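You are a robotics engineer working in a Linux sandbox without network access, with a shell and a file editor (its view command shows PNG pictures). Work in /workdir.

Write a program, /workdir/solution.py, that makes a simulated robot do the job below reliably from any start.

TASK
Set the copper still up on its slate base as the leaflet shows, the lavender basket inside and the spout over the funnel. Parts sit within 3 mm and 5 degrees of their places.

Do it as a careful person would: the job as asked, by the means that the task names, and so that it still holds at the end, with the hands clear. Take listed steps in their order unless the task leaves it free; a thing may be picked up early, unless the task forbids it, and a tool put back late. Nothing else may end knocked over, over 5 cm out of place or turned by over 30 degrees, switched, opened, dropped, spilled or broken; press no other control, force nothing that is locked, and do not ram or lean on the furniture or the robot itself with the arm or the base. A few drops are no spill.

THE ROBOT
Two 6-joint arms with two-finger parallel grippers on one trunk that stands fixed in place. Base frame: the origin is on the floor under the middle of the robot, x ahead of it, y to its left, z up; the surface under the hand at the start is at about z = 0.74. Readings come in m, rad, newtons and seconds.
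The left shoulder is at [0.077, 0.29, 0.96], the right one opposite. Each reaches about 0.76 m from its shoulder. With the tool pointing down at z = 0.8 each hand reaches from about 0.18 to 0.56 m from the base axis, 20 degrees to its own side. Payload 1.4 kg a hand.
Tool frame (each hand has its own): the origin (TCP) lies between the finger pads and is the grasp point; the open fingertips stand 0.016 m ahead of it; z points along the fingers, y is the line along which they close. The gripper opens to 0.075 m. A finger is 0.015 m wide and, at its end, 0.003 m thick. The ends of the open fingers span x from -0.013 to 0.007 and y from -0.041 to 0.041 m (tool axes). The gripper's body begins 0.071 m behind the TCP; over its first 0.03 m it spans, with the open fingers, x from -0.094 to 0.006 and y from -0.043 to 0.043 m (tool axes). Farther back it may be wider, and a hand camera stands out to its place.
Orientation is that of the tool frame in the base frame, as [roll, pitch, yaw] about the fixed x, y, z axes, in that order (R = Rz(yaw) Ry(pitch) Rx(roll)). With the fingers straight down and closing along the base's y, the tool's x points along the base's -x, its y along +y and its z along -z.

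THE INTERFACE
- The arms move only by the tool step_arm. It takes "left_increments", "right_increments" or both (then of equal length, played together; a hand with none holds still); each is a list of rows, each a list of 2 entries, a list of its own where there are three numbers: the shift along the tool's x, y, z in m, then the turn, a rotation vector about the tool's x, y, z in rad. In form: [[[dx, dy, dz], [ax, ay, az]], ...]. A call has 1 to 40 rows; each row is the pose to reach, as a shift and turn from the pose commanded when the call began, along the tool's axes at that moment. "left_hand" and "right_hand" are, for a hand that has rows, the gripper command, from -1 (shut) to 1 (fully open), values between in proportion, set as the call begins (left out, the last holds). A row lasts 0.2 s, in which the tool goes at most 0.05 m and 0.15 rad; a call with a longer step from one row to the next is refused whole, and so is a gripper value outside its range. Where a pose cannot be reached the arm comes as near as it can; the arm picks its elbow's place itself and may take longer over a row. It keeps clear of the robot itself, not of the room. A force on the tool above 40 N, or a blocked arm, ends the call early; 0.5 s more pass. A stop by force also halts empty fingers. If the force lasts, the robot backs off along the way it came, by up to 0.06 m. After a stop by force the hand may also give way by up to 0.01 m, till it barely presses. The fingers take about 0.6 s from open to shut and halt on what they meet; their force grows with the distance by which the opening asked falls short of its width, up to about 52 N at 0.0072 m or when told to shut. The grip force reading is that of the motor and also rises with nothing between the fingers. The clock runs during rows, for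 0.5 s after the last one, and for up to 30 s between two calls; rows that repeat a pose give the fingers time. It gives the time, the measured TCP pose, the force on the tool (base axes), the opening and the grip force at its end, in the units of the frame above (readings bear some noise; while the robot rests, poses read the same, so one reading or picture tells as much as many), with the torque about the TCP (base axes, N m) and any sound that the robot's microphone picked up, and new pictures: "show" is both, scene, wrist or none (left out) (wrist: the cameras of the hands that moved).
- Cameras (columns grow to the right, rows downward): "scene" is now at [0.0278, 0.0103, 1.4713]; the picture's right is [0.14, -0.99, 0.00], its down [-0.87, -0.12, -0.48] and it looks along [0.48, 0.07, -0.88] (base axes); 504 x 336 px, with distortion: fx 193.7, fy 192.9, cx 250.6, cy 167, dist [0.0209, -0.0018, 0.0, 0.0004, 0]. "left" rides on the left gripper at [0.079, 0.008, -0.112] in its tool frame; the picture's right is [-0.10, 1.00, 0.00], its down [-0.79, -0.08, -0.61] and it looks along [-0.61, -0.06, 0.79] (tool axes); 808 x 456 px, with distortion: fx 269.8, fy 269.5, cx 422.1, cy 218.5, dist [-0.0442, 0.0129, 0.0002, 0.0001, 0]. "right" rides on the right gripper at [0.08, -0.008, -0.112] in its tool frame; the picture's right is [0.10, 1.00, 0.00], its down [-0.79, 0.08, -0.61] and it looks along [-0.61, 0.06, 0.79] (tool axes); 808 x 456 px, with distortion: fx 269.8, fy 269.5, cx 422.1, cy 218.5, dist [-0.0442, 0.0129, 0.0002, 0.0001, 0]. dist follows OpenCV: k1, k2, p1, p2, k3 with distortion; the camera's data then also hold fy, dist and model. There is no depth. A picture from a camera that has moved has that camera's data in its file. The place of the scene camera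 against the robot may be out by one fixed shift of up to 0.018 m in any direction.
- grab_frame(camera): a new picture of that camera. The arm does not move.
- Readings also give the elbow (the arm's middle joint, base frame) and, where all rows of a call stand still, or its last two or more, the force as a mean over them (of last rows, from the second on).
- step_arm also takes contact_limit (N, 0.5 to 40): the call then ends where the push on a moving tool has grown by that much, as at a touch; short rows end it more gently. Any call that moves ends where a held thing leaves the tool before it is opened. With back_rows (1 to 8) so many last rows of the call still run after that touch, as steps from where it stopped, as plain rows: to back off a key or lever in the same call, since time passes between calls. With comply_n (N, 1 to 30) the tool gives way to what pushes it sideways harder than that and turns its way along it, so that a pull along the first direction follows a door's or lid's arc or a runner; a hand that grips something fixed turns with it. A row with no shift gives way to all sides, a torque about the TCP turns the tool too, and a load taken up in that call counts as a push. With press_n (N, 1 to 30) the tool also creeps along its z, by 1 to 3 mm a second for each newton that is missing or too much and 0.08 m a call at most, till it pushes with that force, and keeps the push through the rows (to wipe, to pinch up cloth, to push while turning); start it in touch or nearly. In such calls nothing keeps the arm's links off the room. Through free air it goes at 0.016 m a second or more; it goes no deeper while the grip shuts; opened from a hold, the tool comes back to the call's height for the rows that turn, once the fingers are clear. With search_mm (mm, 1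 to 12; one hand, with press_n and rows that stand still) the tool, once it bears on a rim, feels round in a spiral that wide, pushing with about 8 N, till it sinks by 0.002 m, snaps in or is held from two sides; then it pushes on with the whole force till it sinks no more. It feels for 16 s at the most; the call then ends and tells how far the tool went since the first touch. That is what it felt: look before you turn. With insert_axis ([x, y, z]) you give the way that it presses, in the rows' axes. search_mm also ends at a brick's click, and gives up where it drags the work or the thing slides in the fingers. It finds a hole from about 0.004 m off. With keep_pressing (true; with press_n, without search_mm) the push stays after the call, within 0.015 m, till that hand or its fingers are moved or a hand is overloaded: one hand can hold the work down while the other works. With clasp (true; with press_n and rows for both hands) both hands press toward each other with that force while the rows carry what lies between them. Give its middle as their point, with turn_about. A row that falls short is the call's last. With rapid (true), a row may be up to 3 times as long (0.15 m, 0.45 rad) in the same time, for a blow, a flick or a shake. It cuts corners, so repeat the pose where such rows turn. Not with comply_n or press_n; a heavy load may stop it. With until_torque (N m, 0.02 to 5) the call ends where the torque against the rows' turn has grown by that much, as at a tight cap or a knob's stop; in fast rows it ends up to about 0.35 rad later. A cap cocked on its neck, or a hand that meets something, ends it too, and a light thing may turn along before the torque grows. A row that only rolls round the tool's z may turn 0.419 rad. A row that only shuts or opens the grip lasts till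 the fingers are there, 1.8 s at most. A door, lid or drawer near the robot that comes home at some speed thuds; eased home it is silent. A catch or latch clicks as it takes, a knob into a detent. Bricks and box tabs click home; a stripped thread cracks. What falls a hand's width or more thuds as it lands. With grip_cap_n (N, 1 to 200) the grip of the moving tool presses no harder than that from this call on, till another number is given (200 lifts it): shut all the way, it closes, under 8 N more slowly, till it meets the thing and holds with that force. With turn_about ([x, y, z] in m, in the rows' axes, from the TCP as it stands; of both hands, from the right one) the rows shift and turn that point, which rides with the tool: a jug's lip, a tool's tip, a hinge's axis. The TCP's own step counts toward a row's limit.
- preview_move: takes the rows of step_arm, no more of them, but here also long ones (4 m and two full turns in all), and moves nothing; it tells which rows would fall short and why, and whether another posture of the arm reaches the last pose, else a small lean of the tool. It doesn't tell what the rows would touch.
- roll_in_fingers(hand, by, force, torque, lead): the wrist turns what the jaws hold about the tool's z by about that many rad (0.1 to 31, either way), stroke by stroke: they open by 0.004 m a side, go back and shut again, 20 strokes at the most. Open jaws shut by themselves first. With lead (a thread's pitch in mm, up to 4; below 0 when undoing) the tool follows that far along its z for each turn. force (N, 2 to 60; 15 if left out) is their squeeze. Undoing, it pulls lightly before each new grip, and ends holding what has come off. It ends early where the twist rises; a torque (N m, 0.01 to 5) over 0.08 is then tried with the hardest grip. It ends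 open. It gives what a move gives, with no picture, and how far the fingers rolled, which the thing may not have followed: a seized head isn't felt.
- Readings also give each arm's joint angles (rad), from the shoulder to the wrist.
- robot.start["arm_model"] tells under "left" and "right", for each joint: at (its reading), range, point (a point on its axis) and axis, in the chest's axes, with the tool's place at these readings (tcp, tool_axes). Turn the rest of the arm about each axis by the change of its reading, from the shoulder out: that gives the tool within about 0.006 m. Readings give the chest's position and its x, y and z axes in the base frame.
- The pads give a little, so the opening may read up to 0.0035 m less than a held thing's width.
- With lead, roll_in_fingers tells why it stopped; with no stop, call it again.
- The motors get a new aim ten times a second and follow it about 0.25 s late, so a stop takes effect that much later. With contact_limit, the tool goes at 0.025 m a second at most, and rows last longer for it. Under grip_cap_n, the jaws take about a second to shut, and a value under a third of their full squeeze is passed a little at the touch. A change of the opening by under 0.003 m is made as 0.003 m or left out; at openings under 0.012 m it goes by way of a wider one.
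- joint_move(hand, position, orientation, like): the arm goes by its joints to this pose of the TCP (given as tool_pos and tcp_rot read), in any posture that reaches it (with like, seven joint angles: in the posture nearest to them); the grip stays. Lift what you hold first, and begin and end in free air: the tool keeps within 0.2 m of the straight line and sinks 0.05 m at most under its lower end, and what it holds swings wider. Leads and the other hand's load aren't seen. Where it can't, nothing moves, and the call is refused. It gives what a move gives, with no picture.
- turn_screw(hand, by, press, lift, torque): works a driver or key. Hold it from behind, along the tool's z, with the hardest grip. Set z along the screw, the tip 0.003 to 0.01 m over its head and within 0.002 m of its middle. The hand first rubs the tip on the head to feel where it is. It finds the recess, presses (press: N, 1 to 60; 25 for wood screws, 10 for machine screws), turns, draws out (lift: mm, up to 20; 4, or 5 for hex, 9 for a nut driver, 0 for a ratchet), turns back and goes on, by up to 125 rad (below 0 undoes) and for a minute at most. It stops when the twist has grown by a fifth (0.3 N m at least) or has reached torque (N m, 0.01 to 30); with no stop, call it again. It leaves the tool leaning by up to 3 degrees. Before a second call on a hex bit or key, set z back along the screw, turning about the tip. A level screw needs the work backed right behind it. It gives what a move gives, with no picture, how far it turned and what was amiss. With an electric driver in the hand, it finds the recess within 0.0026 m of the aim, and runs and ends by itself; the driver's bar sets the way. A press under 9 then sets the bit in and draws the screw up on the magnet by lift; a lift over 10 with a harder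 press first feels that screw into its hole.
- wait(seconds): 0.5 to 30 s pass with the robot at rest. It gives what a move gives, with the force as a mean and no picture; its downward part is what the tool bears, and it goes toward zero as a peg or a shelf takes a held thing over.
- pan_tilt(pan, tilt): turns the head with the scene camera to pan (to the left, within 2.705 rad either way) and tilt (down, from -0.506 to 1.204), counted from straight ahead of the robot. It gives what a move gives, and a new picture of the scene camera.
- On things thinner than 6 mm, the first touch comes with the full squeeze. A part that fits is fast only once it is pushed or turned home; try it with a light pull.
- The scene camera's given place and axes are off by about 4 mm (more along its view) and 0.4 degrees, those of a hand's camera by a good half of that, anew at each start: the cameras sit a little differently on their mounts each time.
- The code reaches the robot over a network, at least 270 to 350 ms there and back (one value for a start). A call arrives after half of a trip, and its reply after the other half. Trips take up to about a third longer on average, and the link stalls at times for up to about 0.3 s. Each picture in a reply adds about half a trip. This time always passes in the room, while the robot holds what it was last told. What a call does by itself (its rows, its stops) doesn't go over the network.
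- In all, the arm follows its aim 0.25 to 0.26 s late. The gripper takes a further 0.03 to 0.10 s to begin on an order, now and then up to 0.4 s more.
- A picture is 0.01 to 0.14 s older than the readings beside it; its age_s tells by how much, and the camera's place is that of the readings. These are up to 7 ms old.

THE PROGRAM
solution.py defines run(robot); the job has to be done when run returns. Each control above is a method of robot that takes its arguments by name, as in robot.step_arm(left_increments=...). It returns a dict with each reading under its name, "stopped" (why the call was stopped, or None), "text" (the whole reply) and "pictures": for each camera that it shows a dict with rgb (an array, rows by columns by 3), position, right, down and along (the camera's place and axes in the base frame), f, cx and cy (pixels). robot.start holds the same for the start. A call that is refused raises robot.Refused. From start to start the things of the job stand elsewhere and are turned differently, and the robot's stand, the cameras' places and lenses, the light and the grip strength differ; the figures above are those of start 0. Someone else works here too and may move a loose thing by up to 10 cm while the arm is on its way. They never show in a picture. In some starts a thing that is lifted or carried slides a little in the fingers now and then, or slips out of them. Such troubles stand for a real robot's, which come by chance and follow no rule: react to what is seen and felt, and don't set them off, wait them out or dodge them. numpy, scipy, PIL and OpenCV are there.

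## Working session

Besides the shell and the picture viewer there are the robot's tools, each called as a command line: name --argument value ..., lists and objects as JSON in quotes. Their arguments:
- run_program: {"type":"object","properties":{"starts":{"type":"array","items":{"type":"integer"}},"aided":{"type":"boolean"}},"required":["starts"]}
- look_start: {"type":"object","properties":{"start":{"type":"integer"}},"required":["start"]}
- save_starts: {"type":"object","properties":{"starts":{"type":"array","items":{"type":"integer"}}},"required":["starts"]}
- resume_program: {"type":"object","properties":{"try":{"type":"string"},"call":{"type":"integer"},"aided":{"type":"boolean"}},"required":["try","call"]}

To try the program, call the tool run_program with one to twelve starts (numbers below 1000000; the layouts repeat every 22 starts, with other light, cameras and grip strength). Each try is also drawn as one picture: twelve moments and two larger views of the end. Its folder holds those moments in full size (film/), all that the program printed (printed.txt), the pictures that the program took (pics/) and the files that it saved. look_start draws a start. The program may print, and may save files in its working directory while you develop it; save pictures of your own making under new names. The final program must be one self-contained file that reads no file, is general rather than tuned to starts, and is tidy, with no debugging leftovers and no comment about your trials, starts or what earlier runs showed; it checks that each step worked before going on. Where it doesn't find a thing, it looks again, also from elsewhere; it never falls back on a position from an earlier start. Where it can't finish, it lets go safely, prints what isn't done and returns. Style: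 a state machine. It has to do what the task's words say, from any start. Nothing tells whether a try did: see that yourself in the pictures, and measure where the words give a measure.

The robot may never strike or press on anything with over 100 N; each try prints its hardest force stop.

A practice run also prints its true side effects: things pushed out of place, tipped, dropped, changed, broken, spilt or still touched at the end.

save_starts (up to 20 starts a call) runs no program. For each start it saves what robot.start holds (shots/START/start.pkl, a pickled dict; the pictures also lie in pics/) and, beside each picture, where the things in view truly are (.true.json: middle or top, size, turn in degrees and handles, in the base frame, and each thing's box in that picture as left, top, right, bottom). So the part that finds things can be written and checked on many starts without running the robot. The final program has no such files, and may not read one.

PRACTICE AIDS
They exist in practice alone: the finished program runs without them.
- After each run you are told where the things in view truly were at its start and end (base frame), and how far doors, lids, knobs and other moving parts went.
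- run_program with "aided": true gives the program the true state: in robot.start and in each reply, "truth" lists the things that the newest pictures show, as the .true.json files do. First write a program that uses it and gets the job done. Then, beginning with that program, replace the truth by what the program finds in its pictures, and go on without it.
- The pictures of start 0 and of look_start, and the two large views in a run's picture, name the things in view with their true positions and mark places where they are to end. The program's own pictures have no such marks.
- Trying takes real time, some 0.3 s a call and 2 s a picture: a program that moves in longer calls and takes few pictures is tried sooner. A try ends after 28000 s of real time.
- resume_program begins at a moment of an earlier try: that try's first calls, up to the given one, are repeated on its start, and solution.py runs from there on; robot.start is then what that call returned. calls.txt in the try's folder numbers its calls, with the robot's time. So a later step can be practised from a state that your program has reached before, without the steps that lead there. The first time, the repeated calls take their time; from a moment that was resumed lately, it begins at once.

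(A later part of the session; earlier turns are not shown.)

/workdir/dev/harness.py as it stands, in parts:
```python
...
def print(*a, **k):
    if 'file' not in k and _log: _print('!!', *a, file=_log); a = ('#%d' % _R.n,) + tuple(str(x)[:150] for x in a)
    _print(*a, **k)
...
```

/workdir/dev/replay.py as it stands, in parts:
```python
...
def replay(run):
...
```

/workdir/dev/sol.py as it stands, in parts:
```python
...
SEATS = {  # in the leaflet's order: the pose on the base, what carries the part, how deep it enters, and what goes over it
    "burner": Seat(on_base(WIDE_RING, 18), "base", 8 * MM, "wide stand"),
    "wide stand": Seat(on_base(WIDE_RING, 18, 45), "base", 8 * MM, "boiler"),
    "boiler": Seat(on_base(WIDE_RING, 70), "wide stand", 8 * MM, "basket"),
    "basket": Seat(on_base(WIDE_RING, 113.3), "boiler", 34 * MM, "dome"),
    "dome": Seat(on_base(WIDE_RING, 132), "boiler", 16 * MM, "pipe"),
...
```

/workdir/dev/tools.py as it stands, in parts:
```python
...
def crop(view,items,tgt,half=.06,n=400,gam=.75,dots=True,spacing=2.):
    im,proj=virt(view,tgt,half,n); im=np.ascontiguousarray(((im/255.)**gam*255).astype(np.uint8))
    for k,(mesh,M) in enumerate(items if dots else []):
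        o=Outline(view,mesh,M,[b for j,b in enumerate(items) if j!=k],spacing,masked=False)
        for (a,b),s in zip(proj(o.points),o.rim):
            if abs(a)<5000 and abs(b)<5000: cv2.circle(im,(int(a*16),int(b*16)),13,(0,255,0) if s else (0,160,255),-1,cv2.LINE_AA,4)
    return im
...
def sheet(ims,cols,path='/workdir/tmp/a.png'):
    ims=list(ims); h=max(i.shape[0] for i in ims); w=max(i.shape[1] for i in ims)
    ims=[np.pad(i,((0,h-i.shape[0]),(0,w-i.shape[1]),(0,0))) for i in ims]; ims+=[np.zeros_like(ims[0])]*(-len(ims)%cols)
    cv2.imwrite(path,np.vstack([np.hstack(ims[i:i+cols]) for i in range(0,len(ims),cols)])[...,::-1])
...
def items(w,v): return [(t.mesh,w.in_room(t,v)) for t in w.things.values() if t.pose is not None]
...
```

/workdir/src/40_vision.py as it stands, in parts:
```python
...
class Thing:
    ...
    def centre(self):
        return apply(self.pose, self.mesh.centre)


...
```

```bash
cd /workdir && for d in 0.02 0.16; do echo drift $d; PATCH="World.DRIFT=$d*MM" ./rp 021; done
```

```text
drift 0.02
021_start10 rms 0.96 p99 2.5 {'burn': 48, 'flas': 10, 'funn': 1, 'dome': 4, 'pipe': 2}
021_start12 rms 0.34 p99 0.8 {}
021_start14 rms 0.48 p99 1.7 {'pipe': 1}
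021_start16 rms 0.86 p99 2.9 {'flas': 17, 'funn': 2, 'pot': 19}
021_start18 rms 0.69 p99 3.0 {'pot': 27}
021_start20 rms 0.95 p99 3.3 {'dome': 12, 'wide': 17, 'boil': 31, 'bask': 31, 'ther': 3, 'pipe': 4} #254 ['pipe']
021_start5 rms 0.52 p99 1.3 {}
021_start7 rms 0.75 p99 2.3 {'burn': 42, 'ther': 1} #188 ['base']
drift 0.16
021_start10 rms 0.99 p99 3.2 {'burn': 26, 'flas': 23, 'funn': 1}
021_start12 rms 0.56 p99 2.1 {'dome': 1, 'pipe': 3}
021_start14 rms 0.55 p99 1.8 {'pipe': 2}
021_start16 rms 0.87 p99 3.4 {'funn': 2, 'flas': 13, 'pot': 19}
021_start18 rms 0.67 p99 3.2 {'pot': 27}
021_start20 rms 0.81 p99 2.9 {'dome': 8, 'flas': 4, 'wide': 2, 'boil': 3, 'bask': 28, 'pipe': 2, 'ther': 4}
021_start5 rms 0.53 p99 1.4 {}
021_start7 rms 0.70 p99 2.4 {'burn': 18} #188 ['base']
```

```bash
cd /workdir && cat > tmp/q.py <<'E'
from replay import *
ims=[]
for r,k in (('021_start10','burner'),('021_start7','burner'),('021_start16','flask')):
    E=replay(r); e=E[E[:,0]==list(SEATS).index(k)]; print(' '.join('%d:%.1f,%.1f'%tuple(x[1:4]) for x in e[::2]))
    jump=np.argsort(-np.hypot(*np.diff(e[:,2:4],axis=0).T))[:2]+1
    for n in [e[0,1],*e[jump,1]]:
        w,v=obs(r,int(n)); ims.append(crop(v,items(w,v),w.things[k].centre(),.06,400)); cv2.putText(ims[-1],str(int(n)),(5,20),0,.7,(255,255,0),2)
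sheet(ims,3)
E
./py tmp/q.py
```

```text
021_start10 rms 0.90 p99 2.6 {'burn': 28, 'flas': 9, 'dome': 4, 'pipe': 2}
34:-0.9,0.3 36:-0.9,0.2 47:-1.3,0.3 50:-1.4,0.4 64:-2.2,-0.1 66:-2.2,-0.2 77:-2.1,-0.1 79:-2.2,-0.1 90:-2.2,0.0 92:-2.3,-0.2 103:-2.3,-0.2 106:-2.4,-0.3 117:-2.2,-0.1 119:-2.1,-0.4 131:-2.3,-0.4 133:-1.9,0.1 139:-1.9,0.3 146:-1.7,0.3 148:-1.7,0.3 153:-1.8,0.6 161:-1.8,0.7 169:-1.7,0.5 171:-1.7,0.6 177:-1.8,0.5 179:-1.9,0.4 193:-2.0,0.5 195:-2.1,0.5 208:-2.2,0.5
021_start7 rms 0.76 p99 2.4 {'burn': 21, 'pipe': 1, 'ther': 1} #188 ['base']
35:-0.6,-0.6 37:-1.0,-0.7 44:-1.1,-0.7 52:-2.0,-1.3 57:-1.9,-1.3 64:-1.8,-1.3 70:-1.9,-1.2 78:-1.9,-1.1 84:-1.9,-1.2 92:-2.0,-1.3 97:-2.0,-1.4 110:-1.6,-1.2 117:-1.5,-1.1 125:-1.5,-1.1 130:-1.6,-1.1 138:-1.5,-1.1 140:-1.5,-1.2 146:-1.5,-1.1 154:-1.5,-1.1 160:-1.5,-1.2 169:-1.3,-1.3 174:-1.5,-1.3 185:-1.6,-1.3 195:-0.3,-0.8 201:-0.3,-0.8 210:-0.7,-0.8
021_start16 rms 0.86 p99 3.0 {'flas': 15, 'pot': 19, 'funn': 1} #132 ['funnel']
117:-0.1,0.2 120:-0.1,0.3 132:-1.6,1.6 136:-1.9,1.2 144:-1.8,1.4 152:-1.9,1.7 157:-2.0,1.4 164:-2.1,1.5 169:-2.1,1.4 177:-2.1,1.3 182:-1.2,1.0 189:-0.4,0.1 196:-0.2,-0.0 203:-0.2,0.1 205:-0.3,0.1 215:-0.3,0.1 217:-0.3,0.1 228:-0.3,0.1
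```

View /workdir/tmp/a.png

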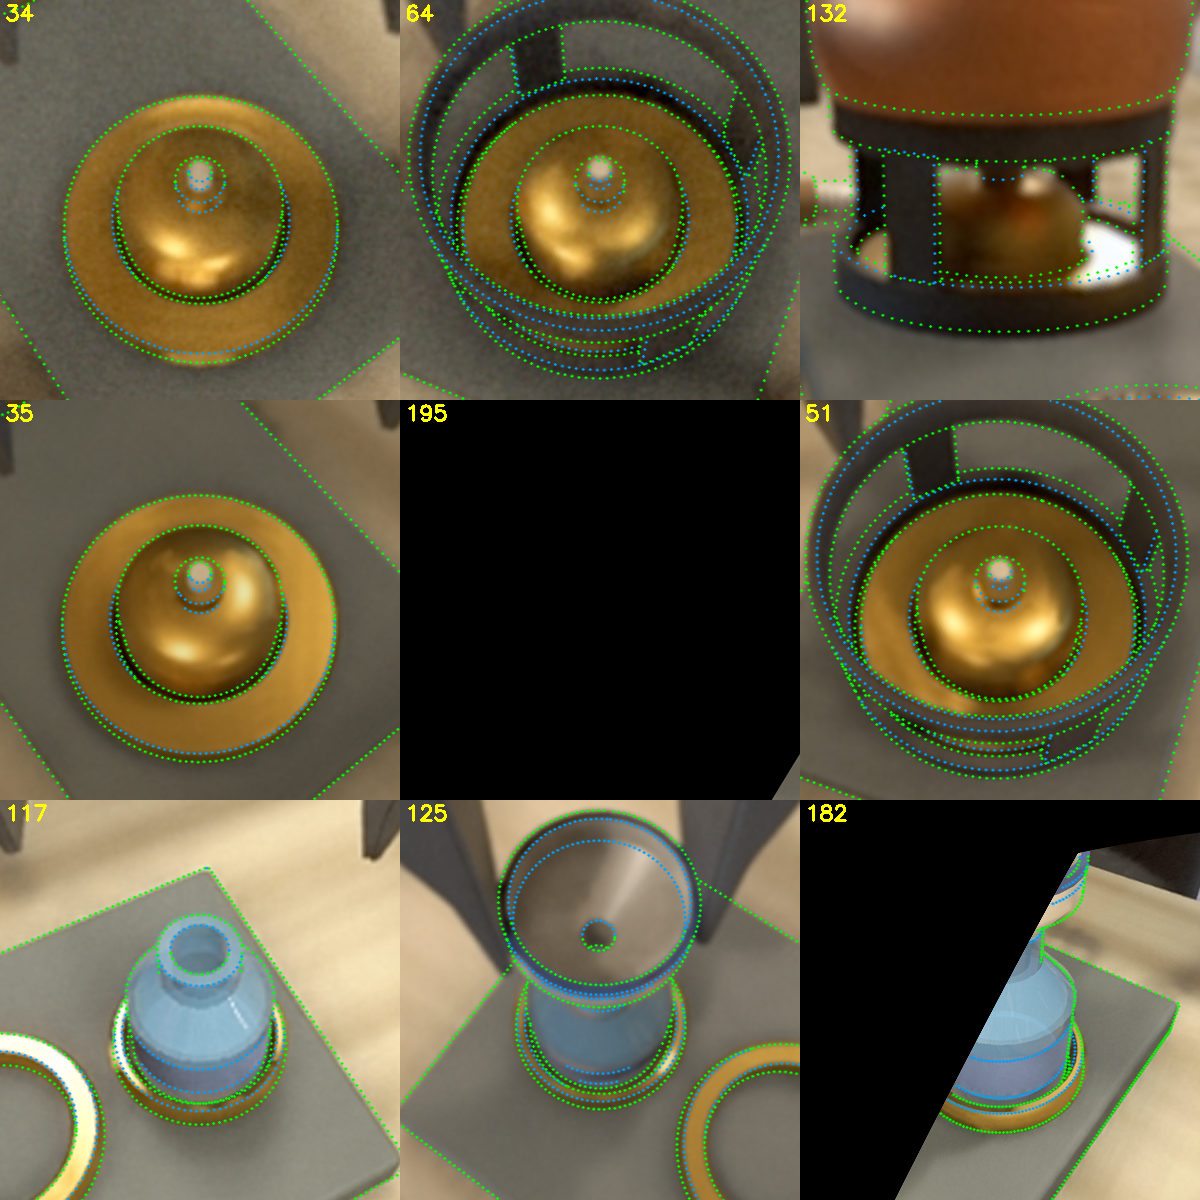

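```bash
cd /workdir && ls && wc -l src/* && cat src/80_job.py
```

```text
__pycache__
build.py
dev
fk
lg
mk
pics
py
rp
runs
shots
solution.py
src
start0
tmp
   101 src/00_head.py
   122 src/10_kinematics.py
   154 src/20_mesh.py
    77 src/30_shapes.py
   382 src/40_vision.py
   349 src/50_find.py
   197 src/60_room.py
   309 src/65_plan.py
   149 src/70_motion.py
   497 src/80_job.py
  2337 total
# ---------------------------------------------------------------- the job

SURVEY = {  # x, y, z of the tool, then yaw, pitch and roll in degrees
    "left": ((0.25, 0.45, 1.0, 10, 0, 5), (0.32, 0.28, 0.94, 20, -15, 0), (0.26, 0.04, 0.96, 35, -10, 30),
             (0.33, 0.08, 0.97, -30, 0, 0), (0.5, 0.07, 0.98, -25, 50, 100), (0.47, 0.22, 0.95, 50, 15, 65),
             (0.48, 0.31, 0.95, -85, -5, 30), (0.47, 0.45, 0.96, 20, 12, 0)),
    "right": ((0.28, -0.32, 1.0, 0, 0, 0), (0.29, -0.24, 0.95, 80, 20, 80), (0.32, -0.18, 0.93, -40, -25, -25),
              (0.26, -0.08, 0.97, 45, -5, 40), (0.46, -0.08, 0.94, 15, 10, 15), (0.46, -0.12, 0.95, 45, 55, -95),
              (0.44, -0.28, 0.95, 85, -15, -25), (0.51, -0.31, 0.94, -10, 10, -30))}
ANY_WAY, ASIDE = ("seat", "table", "air"), ("table",)


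class Job:
    """The state machine. Each state is a method that gives the next one."""

    MOST_SETBACKS, MOST_LOOKS = 10, 14
    NEAR_ENOUGH, TRUE_ENOUGH = 2.2 * MM, 3.2 * DEG

    def __init__(self, robot):
        self.world = World()
        self.things = self.world.things
        self.room = Room(self.world)
        self.planner = Planner(self.world, self.room)
        self.arms = {hand: Arm(robot, self.room, hand) for hand in HANDS}
        self.agenda = None
        self.setbacks = collections.Counter()
        self.missing, self.lowerings = {}, 0
        self.move = self.aim = self.giver = self.last_view = None

    def run(self):
        state = self.survey
        while state is not None:
            state = self.enter(state)

    def enter(self, state):
        try:
            return state()
        except Trouble as trouble:
            print(f"{self.name}: {trouble}")
            self.setbacks[self.name] += 1
            if state in (self.approach, self.grasp, self.lift, self.carry, self.lower) and not self.missing:
                self.planner.mishaps[self.arm.hand].append(self.aim)
                self.world.jolt(self.things, 1 * MM)
            return self.recover if self.setbacks[self.name] <= self.MOST_SETBACKS else self.give_up

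    @property
    def name(self):
        return self.agenda[0][0] if self.agenda else "the still"

    @property
    def part(self):
        return self.things[self.name]

    @property
    def arm(self):
        return self.arms[self.move.hand]

    # ------------------------------------------------------------ seeing

    def observe(self, arm, retake=True):
        """Fits an arm's new picture, and notes the things that are not where they were thought to be."""
        world = self.world
        view = self.last_view = arm.view()
        world.age()
        before, doubtful = world.snapshot(), {self.name} & set(world.known())
        for _ in range(2):
            world.restore(before, [view])
            sure = [name for name in world.known() if name not in doubtful]
            world.fit([view], sure, fingers=arm.held() is None, search=True)
            wrong = {name for name in sure if self.things[name].holder is None and misfits(world, view, name)}
            doubtful |= wrong
            if not wrong:
                break
        if retake and doubtful - {self.name}:
            world.restore(before)
            arm.stay(picture=True)
            return self.observe(arm, False)
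        for name in sorted(doubtful):
            if not refit(world, [view], name) and (name == self.name or colour_match(world, [view], name) < 0.4):
                self.missing[name] = world.in_room(self.things[name])[:3, 3]
        arm.calibration.play = view.play.copy()
        for each in self.arms.values():
            each.refresh()
        return view

    def look_at(self, places, weights, earlier=()):
        """Takes a picture of some weighted places, from elsewhere than the earlier views."""
        options = []
        for arm in self.arms.values():
            if arm.hand != self.giver:
                with self.room.arms_parked([other(arm.hand)] if self.giver is None else []):
                    worth, tool = self.planner.lookout(arm.hand, places, weights, arm.gap, arm.load(), earlier)
                options.append((worth * (0.3 if arm.held() is not None else 1.0 if arm.parked() else 1.4), arm, tool))
        _, arm, tool = max(options, key=lambda option: option[0])
        if other(arm.hand) != self.giver:
            self.arms[other(arm.hand)].park()
        arm.travel(tool, picture=True)
        return self.observe(arm)

    def examine(self, names, earlier=()):
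        """Takes another picture of some known parts."""
        places = np.vstack([apply(self.world.in_room(self.things[name]), landmarks(name)) for name in names])
        return self.look_at(places, np.ones(len(places)), earlier)

    def measure(self, name):
        """Fits a part that should be in its seat afresh, to pictures from two sides."""
        views = [self.examine([name], [self.last_view])]
        views.append(self.examine([name], views))
        self.suppose_seated(name, self.things[name].pose, 2 * MM)
        self.missing.pop(name, None)
        if not refit(self.world, views, name):
            self.missing[name] = self.things[name].centre()

    def suppose_seated(self, name, M, spread):
        """Takes a part to stand upright at the height of its seat, between the pose M and its place."""
        tip, place = (2.5 if name == "funnel" else 0.5) * DEG, self.place(name)[:3, 3]
        seated = pose(rot_z(heading(M[:3, 0])), (*(M[:2, 3] + place[:2]) / 2, place[2]))
        self.world.put(name, seated, [spread, spread, 0.5 * MM, tip, tip, 1.5 * DEG])

    def find(self, name, volume, views, rolls, heights=(TABLE_Z,), guesses=()):
        poses = itertools.chain(guesses, racked(self.world, name), candidates(volume, name, rolls, heights))
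        if locate(self.world, views, name, poses):
            self.missing.pop(name, None)
        return name not in self.missing

    def find_all(self, names, volume, views):
        for name in names:
            rolls = likely_rolls(name) if name in SMALL else [0.0]
            self.missing[name] = None
            if not self.find(name, volume, views, rolls):
                self.missing[name] = apply(next(candidates(volume, name, rolls)), MESHES[name].centre)
            elif name not in ("block", "pipe"):
                volume.barred |= volume.footprint(MESHES[name], self.things[name].pose)

    def map_table(self, views):
        """Finds the table's edges, the large parts, then the small ones between them, and what else stands there."""
        fit_afresh(self.world, views)
        views = [view for view in views if not misfits(self.world, view, "base")]
        volume = Volume(views)
        self.room.near_edge, self.room.right_edge = volume.table_edges()
        volume.keep_to_table(self.room.near_edge, self.room.right_edge)
        volume.barred |= volume.footprint(MESHES["base"], self.things["base"].pose)
        self.find_all(LARGE, volume, views)
        between = Volume(views, self.world.obstacles())
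        between.on_table = volume.on_table
        between.barred = ndimage.binary_dilation(volume.large_things(self.world), iterations=2)
        self.find_all(SMALL, between, views)
        fit_afresh(self.world, views)
        self.room.set_clutter(volume.clutter(volume.large_things(self.world)))
        for arm in self.arms.values():
            arm.refresh()

    def seek(self, name):
        """Looks for a thing round its last place, then wherever the table has not yet been seen well."""
        thing, views, last, volume = self.things[name], [], self.missing[name], Volume()
        guesses = [] if thing.pose is None else [thing.pose]
        thing.pose = thing.holder = None
        volume.keep_to_table(self.room.near_edge, self.room.right_edge)
        volume.barred = self.room.heights > Volume.LOW_CLUTTER
        places = np.vstack([self.room.open_places(), last])
        doubt = np.exp(-np.linalg.norm((places - last)[:, :2], axis=1) / 0.06) + 0.01
        at_seat = name in SEATS and np.linalg.norm((self.place(name)[:3, 3] - last)[:2]) < 0.1
        doubt[-1] += 8 * at_seat
        guesses += askew(name, self.place(name)) if at_seat else []
        for _ in range(self.MOST_LOOKS):
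            view = self.look_at(places, doubt, views)
            views.append(view)
            volume.add(view, self.world.obstacles(view))
            doubt *= 1 - 0.75 * np.sqrt(sharpness(view.camera, places)) * in_sight(view.eye, places, self.world.obstacles(view))
            heights = TABLE_Z, TABLE_Z + 18 * MM
            if len(views) % 2 == 0 and self.find(name, volume, views, likely_rolls(name), heights, guesses * (len(views) < 5)):
                self.room.set_clutter(self.room.heights * (volume.barred | ~volume.footprint(thing.mesh, thing.pose, 25 * MM)))
                return
        raise Trouble(f"the {name} is nowhere to be seen")

    def seek_missing(self):
        while self.missing:
            self.seek(next(iter(self.missing)))

    # ------------------------------------------------------------ places

    def place(self, name):
        return self.things["base"].pose @ SEATS[name].pose

    def mouth(self, name):
        """The point in a part's upper opening to aim at: its middle, shifted a little to where it should be."""
        middle = apply(self.things[name].pose, MESHES[name].corners[:, 2].max() * Z)[:2]
        way = self.place(name)[:2, 3] - middle
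        return middle + unit(way) * min(np.linalg.norm(way), 0.7 * MM)

    def seat_for(self, goal):
        """The part's place, shifted to suit what carries it, and with the goal's turn if that is free."""
        ideal, support = self.place(self.name), SEATS[self.name].support
        R = ideal[:3, :3] @ rot_z(nearest_like_spin(self.name, heading(goal[:3, 0]) - heading(ideal[:3, 0])))
        if support == "base":
            return pose(R, ideal[:3, 3])
        spot = self.mouth(support)
        if self.name == "pipe":
            far = self.mouth("pot")
            R = rot_z(heading(far - spot))
            spot = (spot + far) / 2 - 0.07 * R[:2, 0]
        return pose(R, (*spot, ideal[2, 3]))

    def sits_right(self, name, grace=0.0):
        thing = self.things[name]
        if thing.pose is None or thing.holder is not None or name in self.missing:
            return False
        off = inverse(self.place(name)) @ thing.pose
        yaw = heading(off[:3, 0])
        angle = max(angle_between(off[:3, 2], Z), abs(wrap(yaw - nearest_like_spin(name, yaw))))
        middle = thing.mesh.centre * (name == "pipe", 0, 1)
        return np.linalg.norm(apply(off, middle) - middle) < self.NEAR_ENOUGH * (1 + grace) and angle < self.TRUE_ENOUGH * (1 + grace)

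    def done(self):
        return [name for name in SEATS if self.agenda is not None and (name, ANY_WAY) not in self.agenda]

    def disturbed(self):
        """The parts that were seated and no longer seem to be."""
        return [name for name in self.done() if not self.sits_right(name, 0.25 + 0.12 * self.setbacks[name])]

    def headroom(self, M, least):
        """The rise, from a least one on, at which the part at a pose is free of all around it."""
        for rise in least + np.arange(0, 60, 5) * MM:
            points = apply(shift(z=rise) @ M, self.part.mesh.spheres[:, :3])
            if self.room.distances(points, 0, [self.name]).min() > 11 * MM:
                return rise
        return least

    def farthest_back(self, arm, tool, gap):
        """The pose straight back from a grasp that gives the best overview, if the arm can get there."""
        stops = tool @ pose(p=-np.arange(STANDOFF, 0.12, 0.012)[:, None] * Z)
        free = self.room.clearances(arm.hand, stops, gap, [self.name])[:, 1:].min(1) > 8 * MM
        free &= arm.calibration.solve(stops)[1] > 0.06
        return stops[max(np.cumprod(free).sum() - 1, 0)]

    # ------------------------------------------------------------ states

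    def survey(self):
        """Pictures the table from both hands, calibrates the arms and finds everything."""
        views = []
        for arm in self.arms.values():
            arm.swing(PARK[arm.hand])
        for aside in (0.0, 0.03):
            for arm in self.arms.values():
                for x, y, z, *angles in SURVEY[arm.hand]:
                    with contextlib.suppress(Trouble):
                        arm.swing(pose(pointing_down(*np.radians(angles)), (x - aside, y + aside, z)), picture=True)
                        views.append(arm.view())
                arm.swing(PARK[arm.hand])
            if locate_base(self.world, views):
                self.map_table(views)
                return self.take_stock
        raise Trouble("the slate base is nowhere to be seen")

    def take_stock(self):
        """Finds what the survey missed, and notes the parts that have to be brought out before the still is built."""
        self.seek_missing()
        self.agenda = [(name, ANY_WAY) for name in SEATS]
        for name in SEATS:
            self.things[name].pose = levelled(name, self.things[name].pose)
            step = self.planner.time_to_fetch(name)
            if step is not None:
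                self.agenda.insert(self.agenda.index((step, ANY_WAY)), (name, ASIDE))
        return self.plan

    def plan(self):
        """Chooses the next move."""
        self.seek_missing()
        if self.giver is None and self.disturbed():
            return self.go_back
        if not self.agenda:
            return self.inspect
        ways = self.agenda[0][1] if self.giver is None else ANY_WAY[:2]
        if ways == ANY_WAY and self.sits_right(self.name):
            self.agenda.pop(0)
            return self.plan
        self.part.pose = levelled(self.name, self.part.pose)
        self.move = self.planner.choose(self.name, self.place(self.name), ways, self.giver)
        if self.move is not None:
            return self.approach
        if ways == ASIDE and not self.sits_right(self.name, 3):
            self.agenda.pop(0)
            return self.plan
        self.examine([self.name])
        raise Trouble("no grasp is within reach")

    def approach(self):
        """Comes up to the part in two stages, with a picture at each."""
        arm, grasp, planned = self.arm, self.move.grasp, self.part.pose
        self.aim = planned @ grasp["tool"]
        if self.giver is None:
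            self.arms[other(arm.hand)].park()
        arm.travel(self.farthest_back(arm, self.aim, grasp["gap"]), grasp["gap"], picture=True)
        for near in (False, True):
            if near:
                arm.line(self.part.pose @ grasp["tool"] @ back(STANDOFF), 18 * MM, rest=2, picture=True)
            self.observe(arm)
            corners = self.part.mesh.corners
            moved = np.linalg.norm(apply(self.part.pose, corners) - apply(planned, corners), axis=1).max()
            if self.missing or moved > 7 * MM:
                raise Trouble("things are not as they were")
        return self.grasp

    def grasp(self):
        arm, grasp = self.arm, self.move.grasp
        goal = self.part.pose @ grasp["tool"]
        arm.line(goal, start=goal @ back(STANDOFF - 6 * MM))
        if np.linalg.norm(arm.miss(goal, FINGERTIP)) < 7 * MM:
            arm.home_in(goal, 1.0 * MM, FINGERTIP, 2)
        if np.linalg.norm(arm.miss(goal, FINGERTIP)) > 3.5 * MM:
            raise Trouble("the fingers met something")
        arm.grip(0.0)
        if not self.gripping(grasp["width"]):
            raise Trouble(f"the fingers shut to {arm.gap / MM:.0f} mm")
        M = inverse(arm.tool) @ self.part.pose
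        M[1, 3] -= apply(M, grasp["point"])[1]
        self.world.put(self.name, M, np.r_[np.array([1, 0.6, 1]) * MM, np.array([1.5, 2.5, 1.5]) * DEG], arm.hand, grasp["point"])
        arm.refresh()
        self.lowerings = 0
        return self.lift

    def gripping(self, width):
        return max(width - 4.5 * MM, 1.5 * MM) < self.arm.gap < width + 3.5 * MM

    def lift(self):
        """Frees the part: from the other hand, or straight up from where it stood."""
        arm = self.arm
        if self.giver is not None:
            giver, self.giver = self.arms[self.giver], None
            giver.grip(giver.gap + 18 * MM)
            giver.line(giver.tool @ back(STANDOFF))
            giver.park()
        else:
            arm.line(shift(z=self.headroom(self.world.in_room(self.part), 28 * MM)) @ arm.tool)
        return self.carry

    def carry(self):
        """Brings the part over its goal and looks at both."""
        arm = self.arm
        for _ in range(3):
            if not self.gripping(self.move.grasp["width"]):
                raise Trouble("the part has left the fingers")
            grasp = self.move.grasp.copy()
            grasp["tool"] = inverse(self.part.pose)
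            move = self.planner.outlet(arm.hand, self.name, grasp, self.move.goal, self.move.onto)
            if move is None:
                raise Trouble("the part can't be set down as it is held")
            self.move, self.aim = move, move.goal @ grasp["tool"]
            rise = {"seat": self.headroom(move.goal, SEATS[self.name].depth + 12 * MM), "table": 22 * MM, "air": 0}[move.onto]
            arm.travel(shift(z=rise) @ self.aim, picture=True)
            self.observe(arm)
            if self.missing:
                raise Trouble("things are not as they were")
            slid = self.part.pose @ grasp["tool"]
            if np.linalg.norm(turn_vector(slid[:3, :3])) < 6 * DEG:
                break
        return self.offer if self.move.onto == "air" else self.lower

    def offer(self):
        """Holds the part still for the other hand."""
        self.giver = self.move.hand
        self.world.put(self.name, self.world.in_room(self.part), np.repeat([1.5 * MM, 1 * DEG], 3), about=self.move.grasp["point"])
        self.arm.refresh()
        return self.plan

    def lower(self):
        """Lets the part straight down till it rests."""
        arm, onto_seat = self.arm, self.move.onto == "seat"
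        self.lowerings += 1
        goal = self.seat_for(self.move.goal) if onto_seat else self.move.goal
        tool, foot = goal @ inverse(self.part.pose), self.part.pose[:3, 3]
        start = shift(z=max(arm.miss(tool, foot)[2], 0)) @ tool
        entry = shift(z=(SEATS[self.name].depth if onto_seat else 0) + 4 * MM) @ tool
        arm.line(shift(z=3 * MM) @ entry, start=start)
        arm.line(entry)
        arm.home_in(entry, (0.9 if onto_seat else 2) * MM, foot, 4)
        for push in (0.8 * MM, 4 * MM):
            arm.line(shift(z=-push) @ tool, 6 * MM, free=False)
            height = arm.miss(tool, foot)[2]
            if height < 1.8 * MM:
                break
        if onto_seat and height > min(0.6 * SEATS[self.name].depth, 7 * MM):
            raise Trouble(f"it stays {height / MM:.0f} mm above its seat")
        return self.release

    def release(self):
        arm, gap = self.arm, self.move.grasp["gap"]
        arm.relax()
        M = self.world.in_room(self.part)
        arm.grip(gap)
        if self.move.onto == "seat":
            self.suppose_seated(self.name, M, 1.1 * MM)
            self.world.jolt([name for name in self.done() if SEATS[name].cover == self.name], 0.6 * MM)
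        else:
            self.part.pose, self.part.holder = M, None
            settle(self.world, self.name, 4 * MM, 25 * DEG)
        arm.refresh()
        arm.line(self.farthest_back(arm, arm.tool, gap), 14 * MM, rest=2, picture=True)
        self.observe(arm)
        return self.check

    def check(self):
        """Goes on if the part sits in its place, or lies where it was to wait."""
        if self.move.onto == "seat":
            grace = 0.12 * self.setbacks[self.name]
            if self.name == "pot" and not self.missing:
                self.examine(["pot"])
            if not self.sits_right(self.name, grace) and set(self.missing) <= {self.name}:
                self.measure(self.name)
            if not self.sits_right(self.name, grace):
                raise Trouble("it does not sit in its place")
        if self.move.onto == "seat" or self.agenda[0][1] == ASIDE:
            self.agenda.pop(0)
        else:
            self.setbacks[self.name] += 1
        return self.plan

    def go_back(self):
        """Looks again at a disturbed part, and if it is off, has all that covers it taken off and put on again."""
        chain = self.disturbed()[:1]
        self.measure(chain[0])
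        if chain[0] not in self.disturbed() or self.missing:
            return self.plan
        while SEATS[chain[-1]].cover in self.done():
            chain.append(SEATS[chain[-1]].cover)
        self.agenda[:0] = [(name, ASIDE) for name in chain[:0:-1] if self.sits_right(name, 4)] + [(name, ANY_WAY) for name in chain]
        self.setbacks[chain[0]] += 1
        raise Trouble(f"the {chain[0]} has left its place")

    def recover(self):
        """Gets the hands free and the picture of things right again after a setback."""
        if self.agenda is None:
            return self.give_up if self.room.heights is None else self.take_stock
        arm = self.arm if self.move is not None else None
        if arm is not None and arm.held() is not None:
            if self.gripping(self.move.grasp["width"]):
                arm.relax()
                arm.line(shift(z=self.headroom(self.world.in_room(self.part), 0)) @ arm.tool)
                self.missing.pop(self.name, None)
                self.seek_missing()
                if self.lowerings >= 2:
                    self.move = self.move._replace(goal=None, onto="table")
                return self.carry
            self.missing[self.name] = apply(self.world.in_room(self.part), self.part.mesh.centre)
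            self.part.pose = self.part.holder = None
            arm.refresh()
        if arm is not None and arm.hand != self.giver:
            arm.relax()
            arm.grip(self.move.grasp["gap"])
            if self.room.clearances(arm.hand, arm.tool[None], arm.gap).min() < 12 * MM:
                arm.line(arm.tool @ back(STANDOFF), rest=2, picture=True)
                self.observe(arm)
        return self.plan

    def inspect(self):
        """Looks the finished still over, and takes the hands away."""
        self.world.jolt(SEATS, 0.5 * MM)
        for names in (["boiler", "dome", "thermometer"], ["pot", "funnel", "flask"]):
            self.examine(names, [self.last_view])
            if self.missing or self.disturbed():
                return self.plan
        for arm in self.arms.values():
            arm.park()
        print("The still is set up.")
        return None

    def give_up(self):
        """Sets down what is in the hand, takes the hands away and tells what is left."""
        for arm in self.arms.values():
            with contextlib.suppress(Trouble):
                if arm.held() is not None:
                    self.missing.clear()
                    self.move = self.move._replace(goal=None, onto="table")
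                    for state in (self.carry, self.lower):
                        state()
            with contextlib.suppress(Trouble):
                if arm.held() is not None or arm.hand == self.giver:
                    arm.grip(FULL_GAP)
                    arm.line(arm.tool @ back(STANDOFF))
                arm.park()
        print("Not done: " + ", ".join(name for name in SEATS if name not in self.done() or name in self.disturbed()))


def landmarks(name):
    """The points of a part that a picture should show; of the pot, its spout."""
    centres = MESHES[name].spheres[:, :3]
    return centres[centres[:, 0] > 50 * MM] if name == "pot" else centres[::4]


def nearest_like_spin(name, yaw):
    """Of the turns about its axis that leave a part the same, the nearest to a yaw."""
    period = np.pi / 2 if "stand" in name else 2 * np.pi
    return yaw if name in ROUND else period * np.round(yaw / period)


def run(robot):
    Job(robot).run()
```

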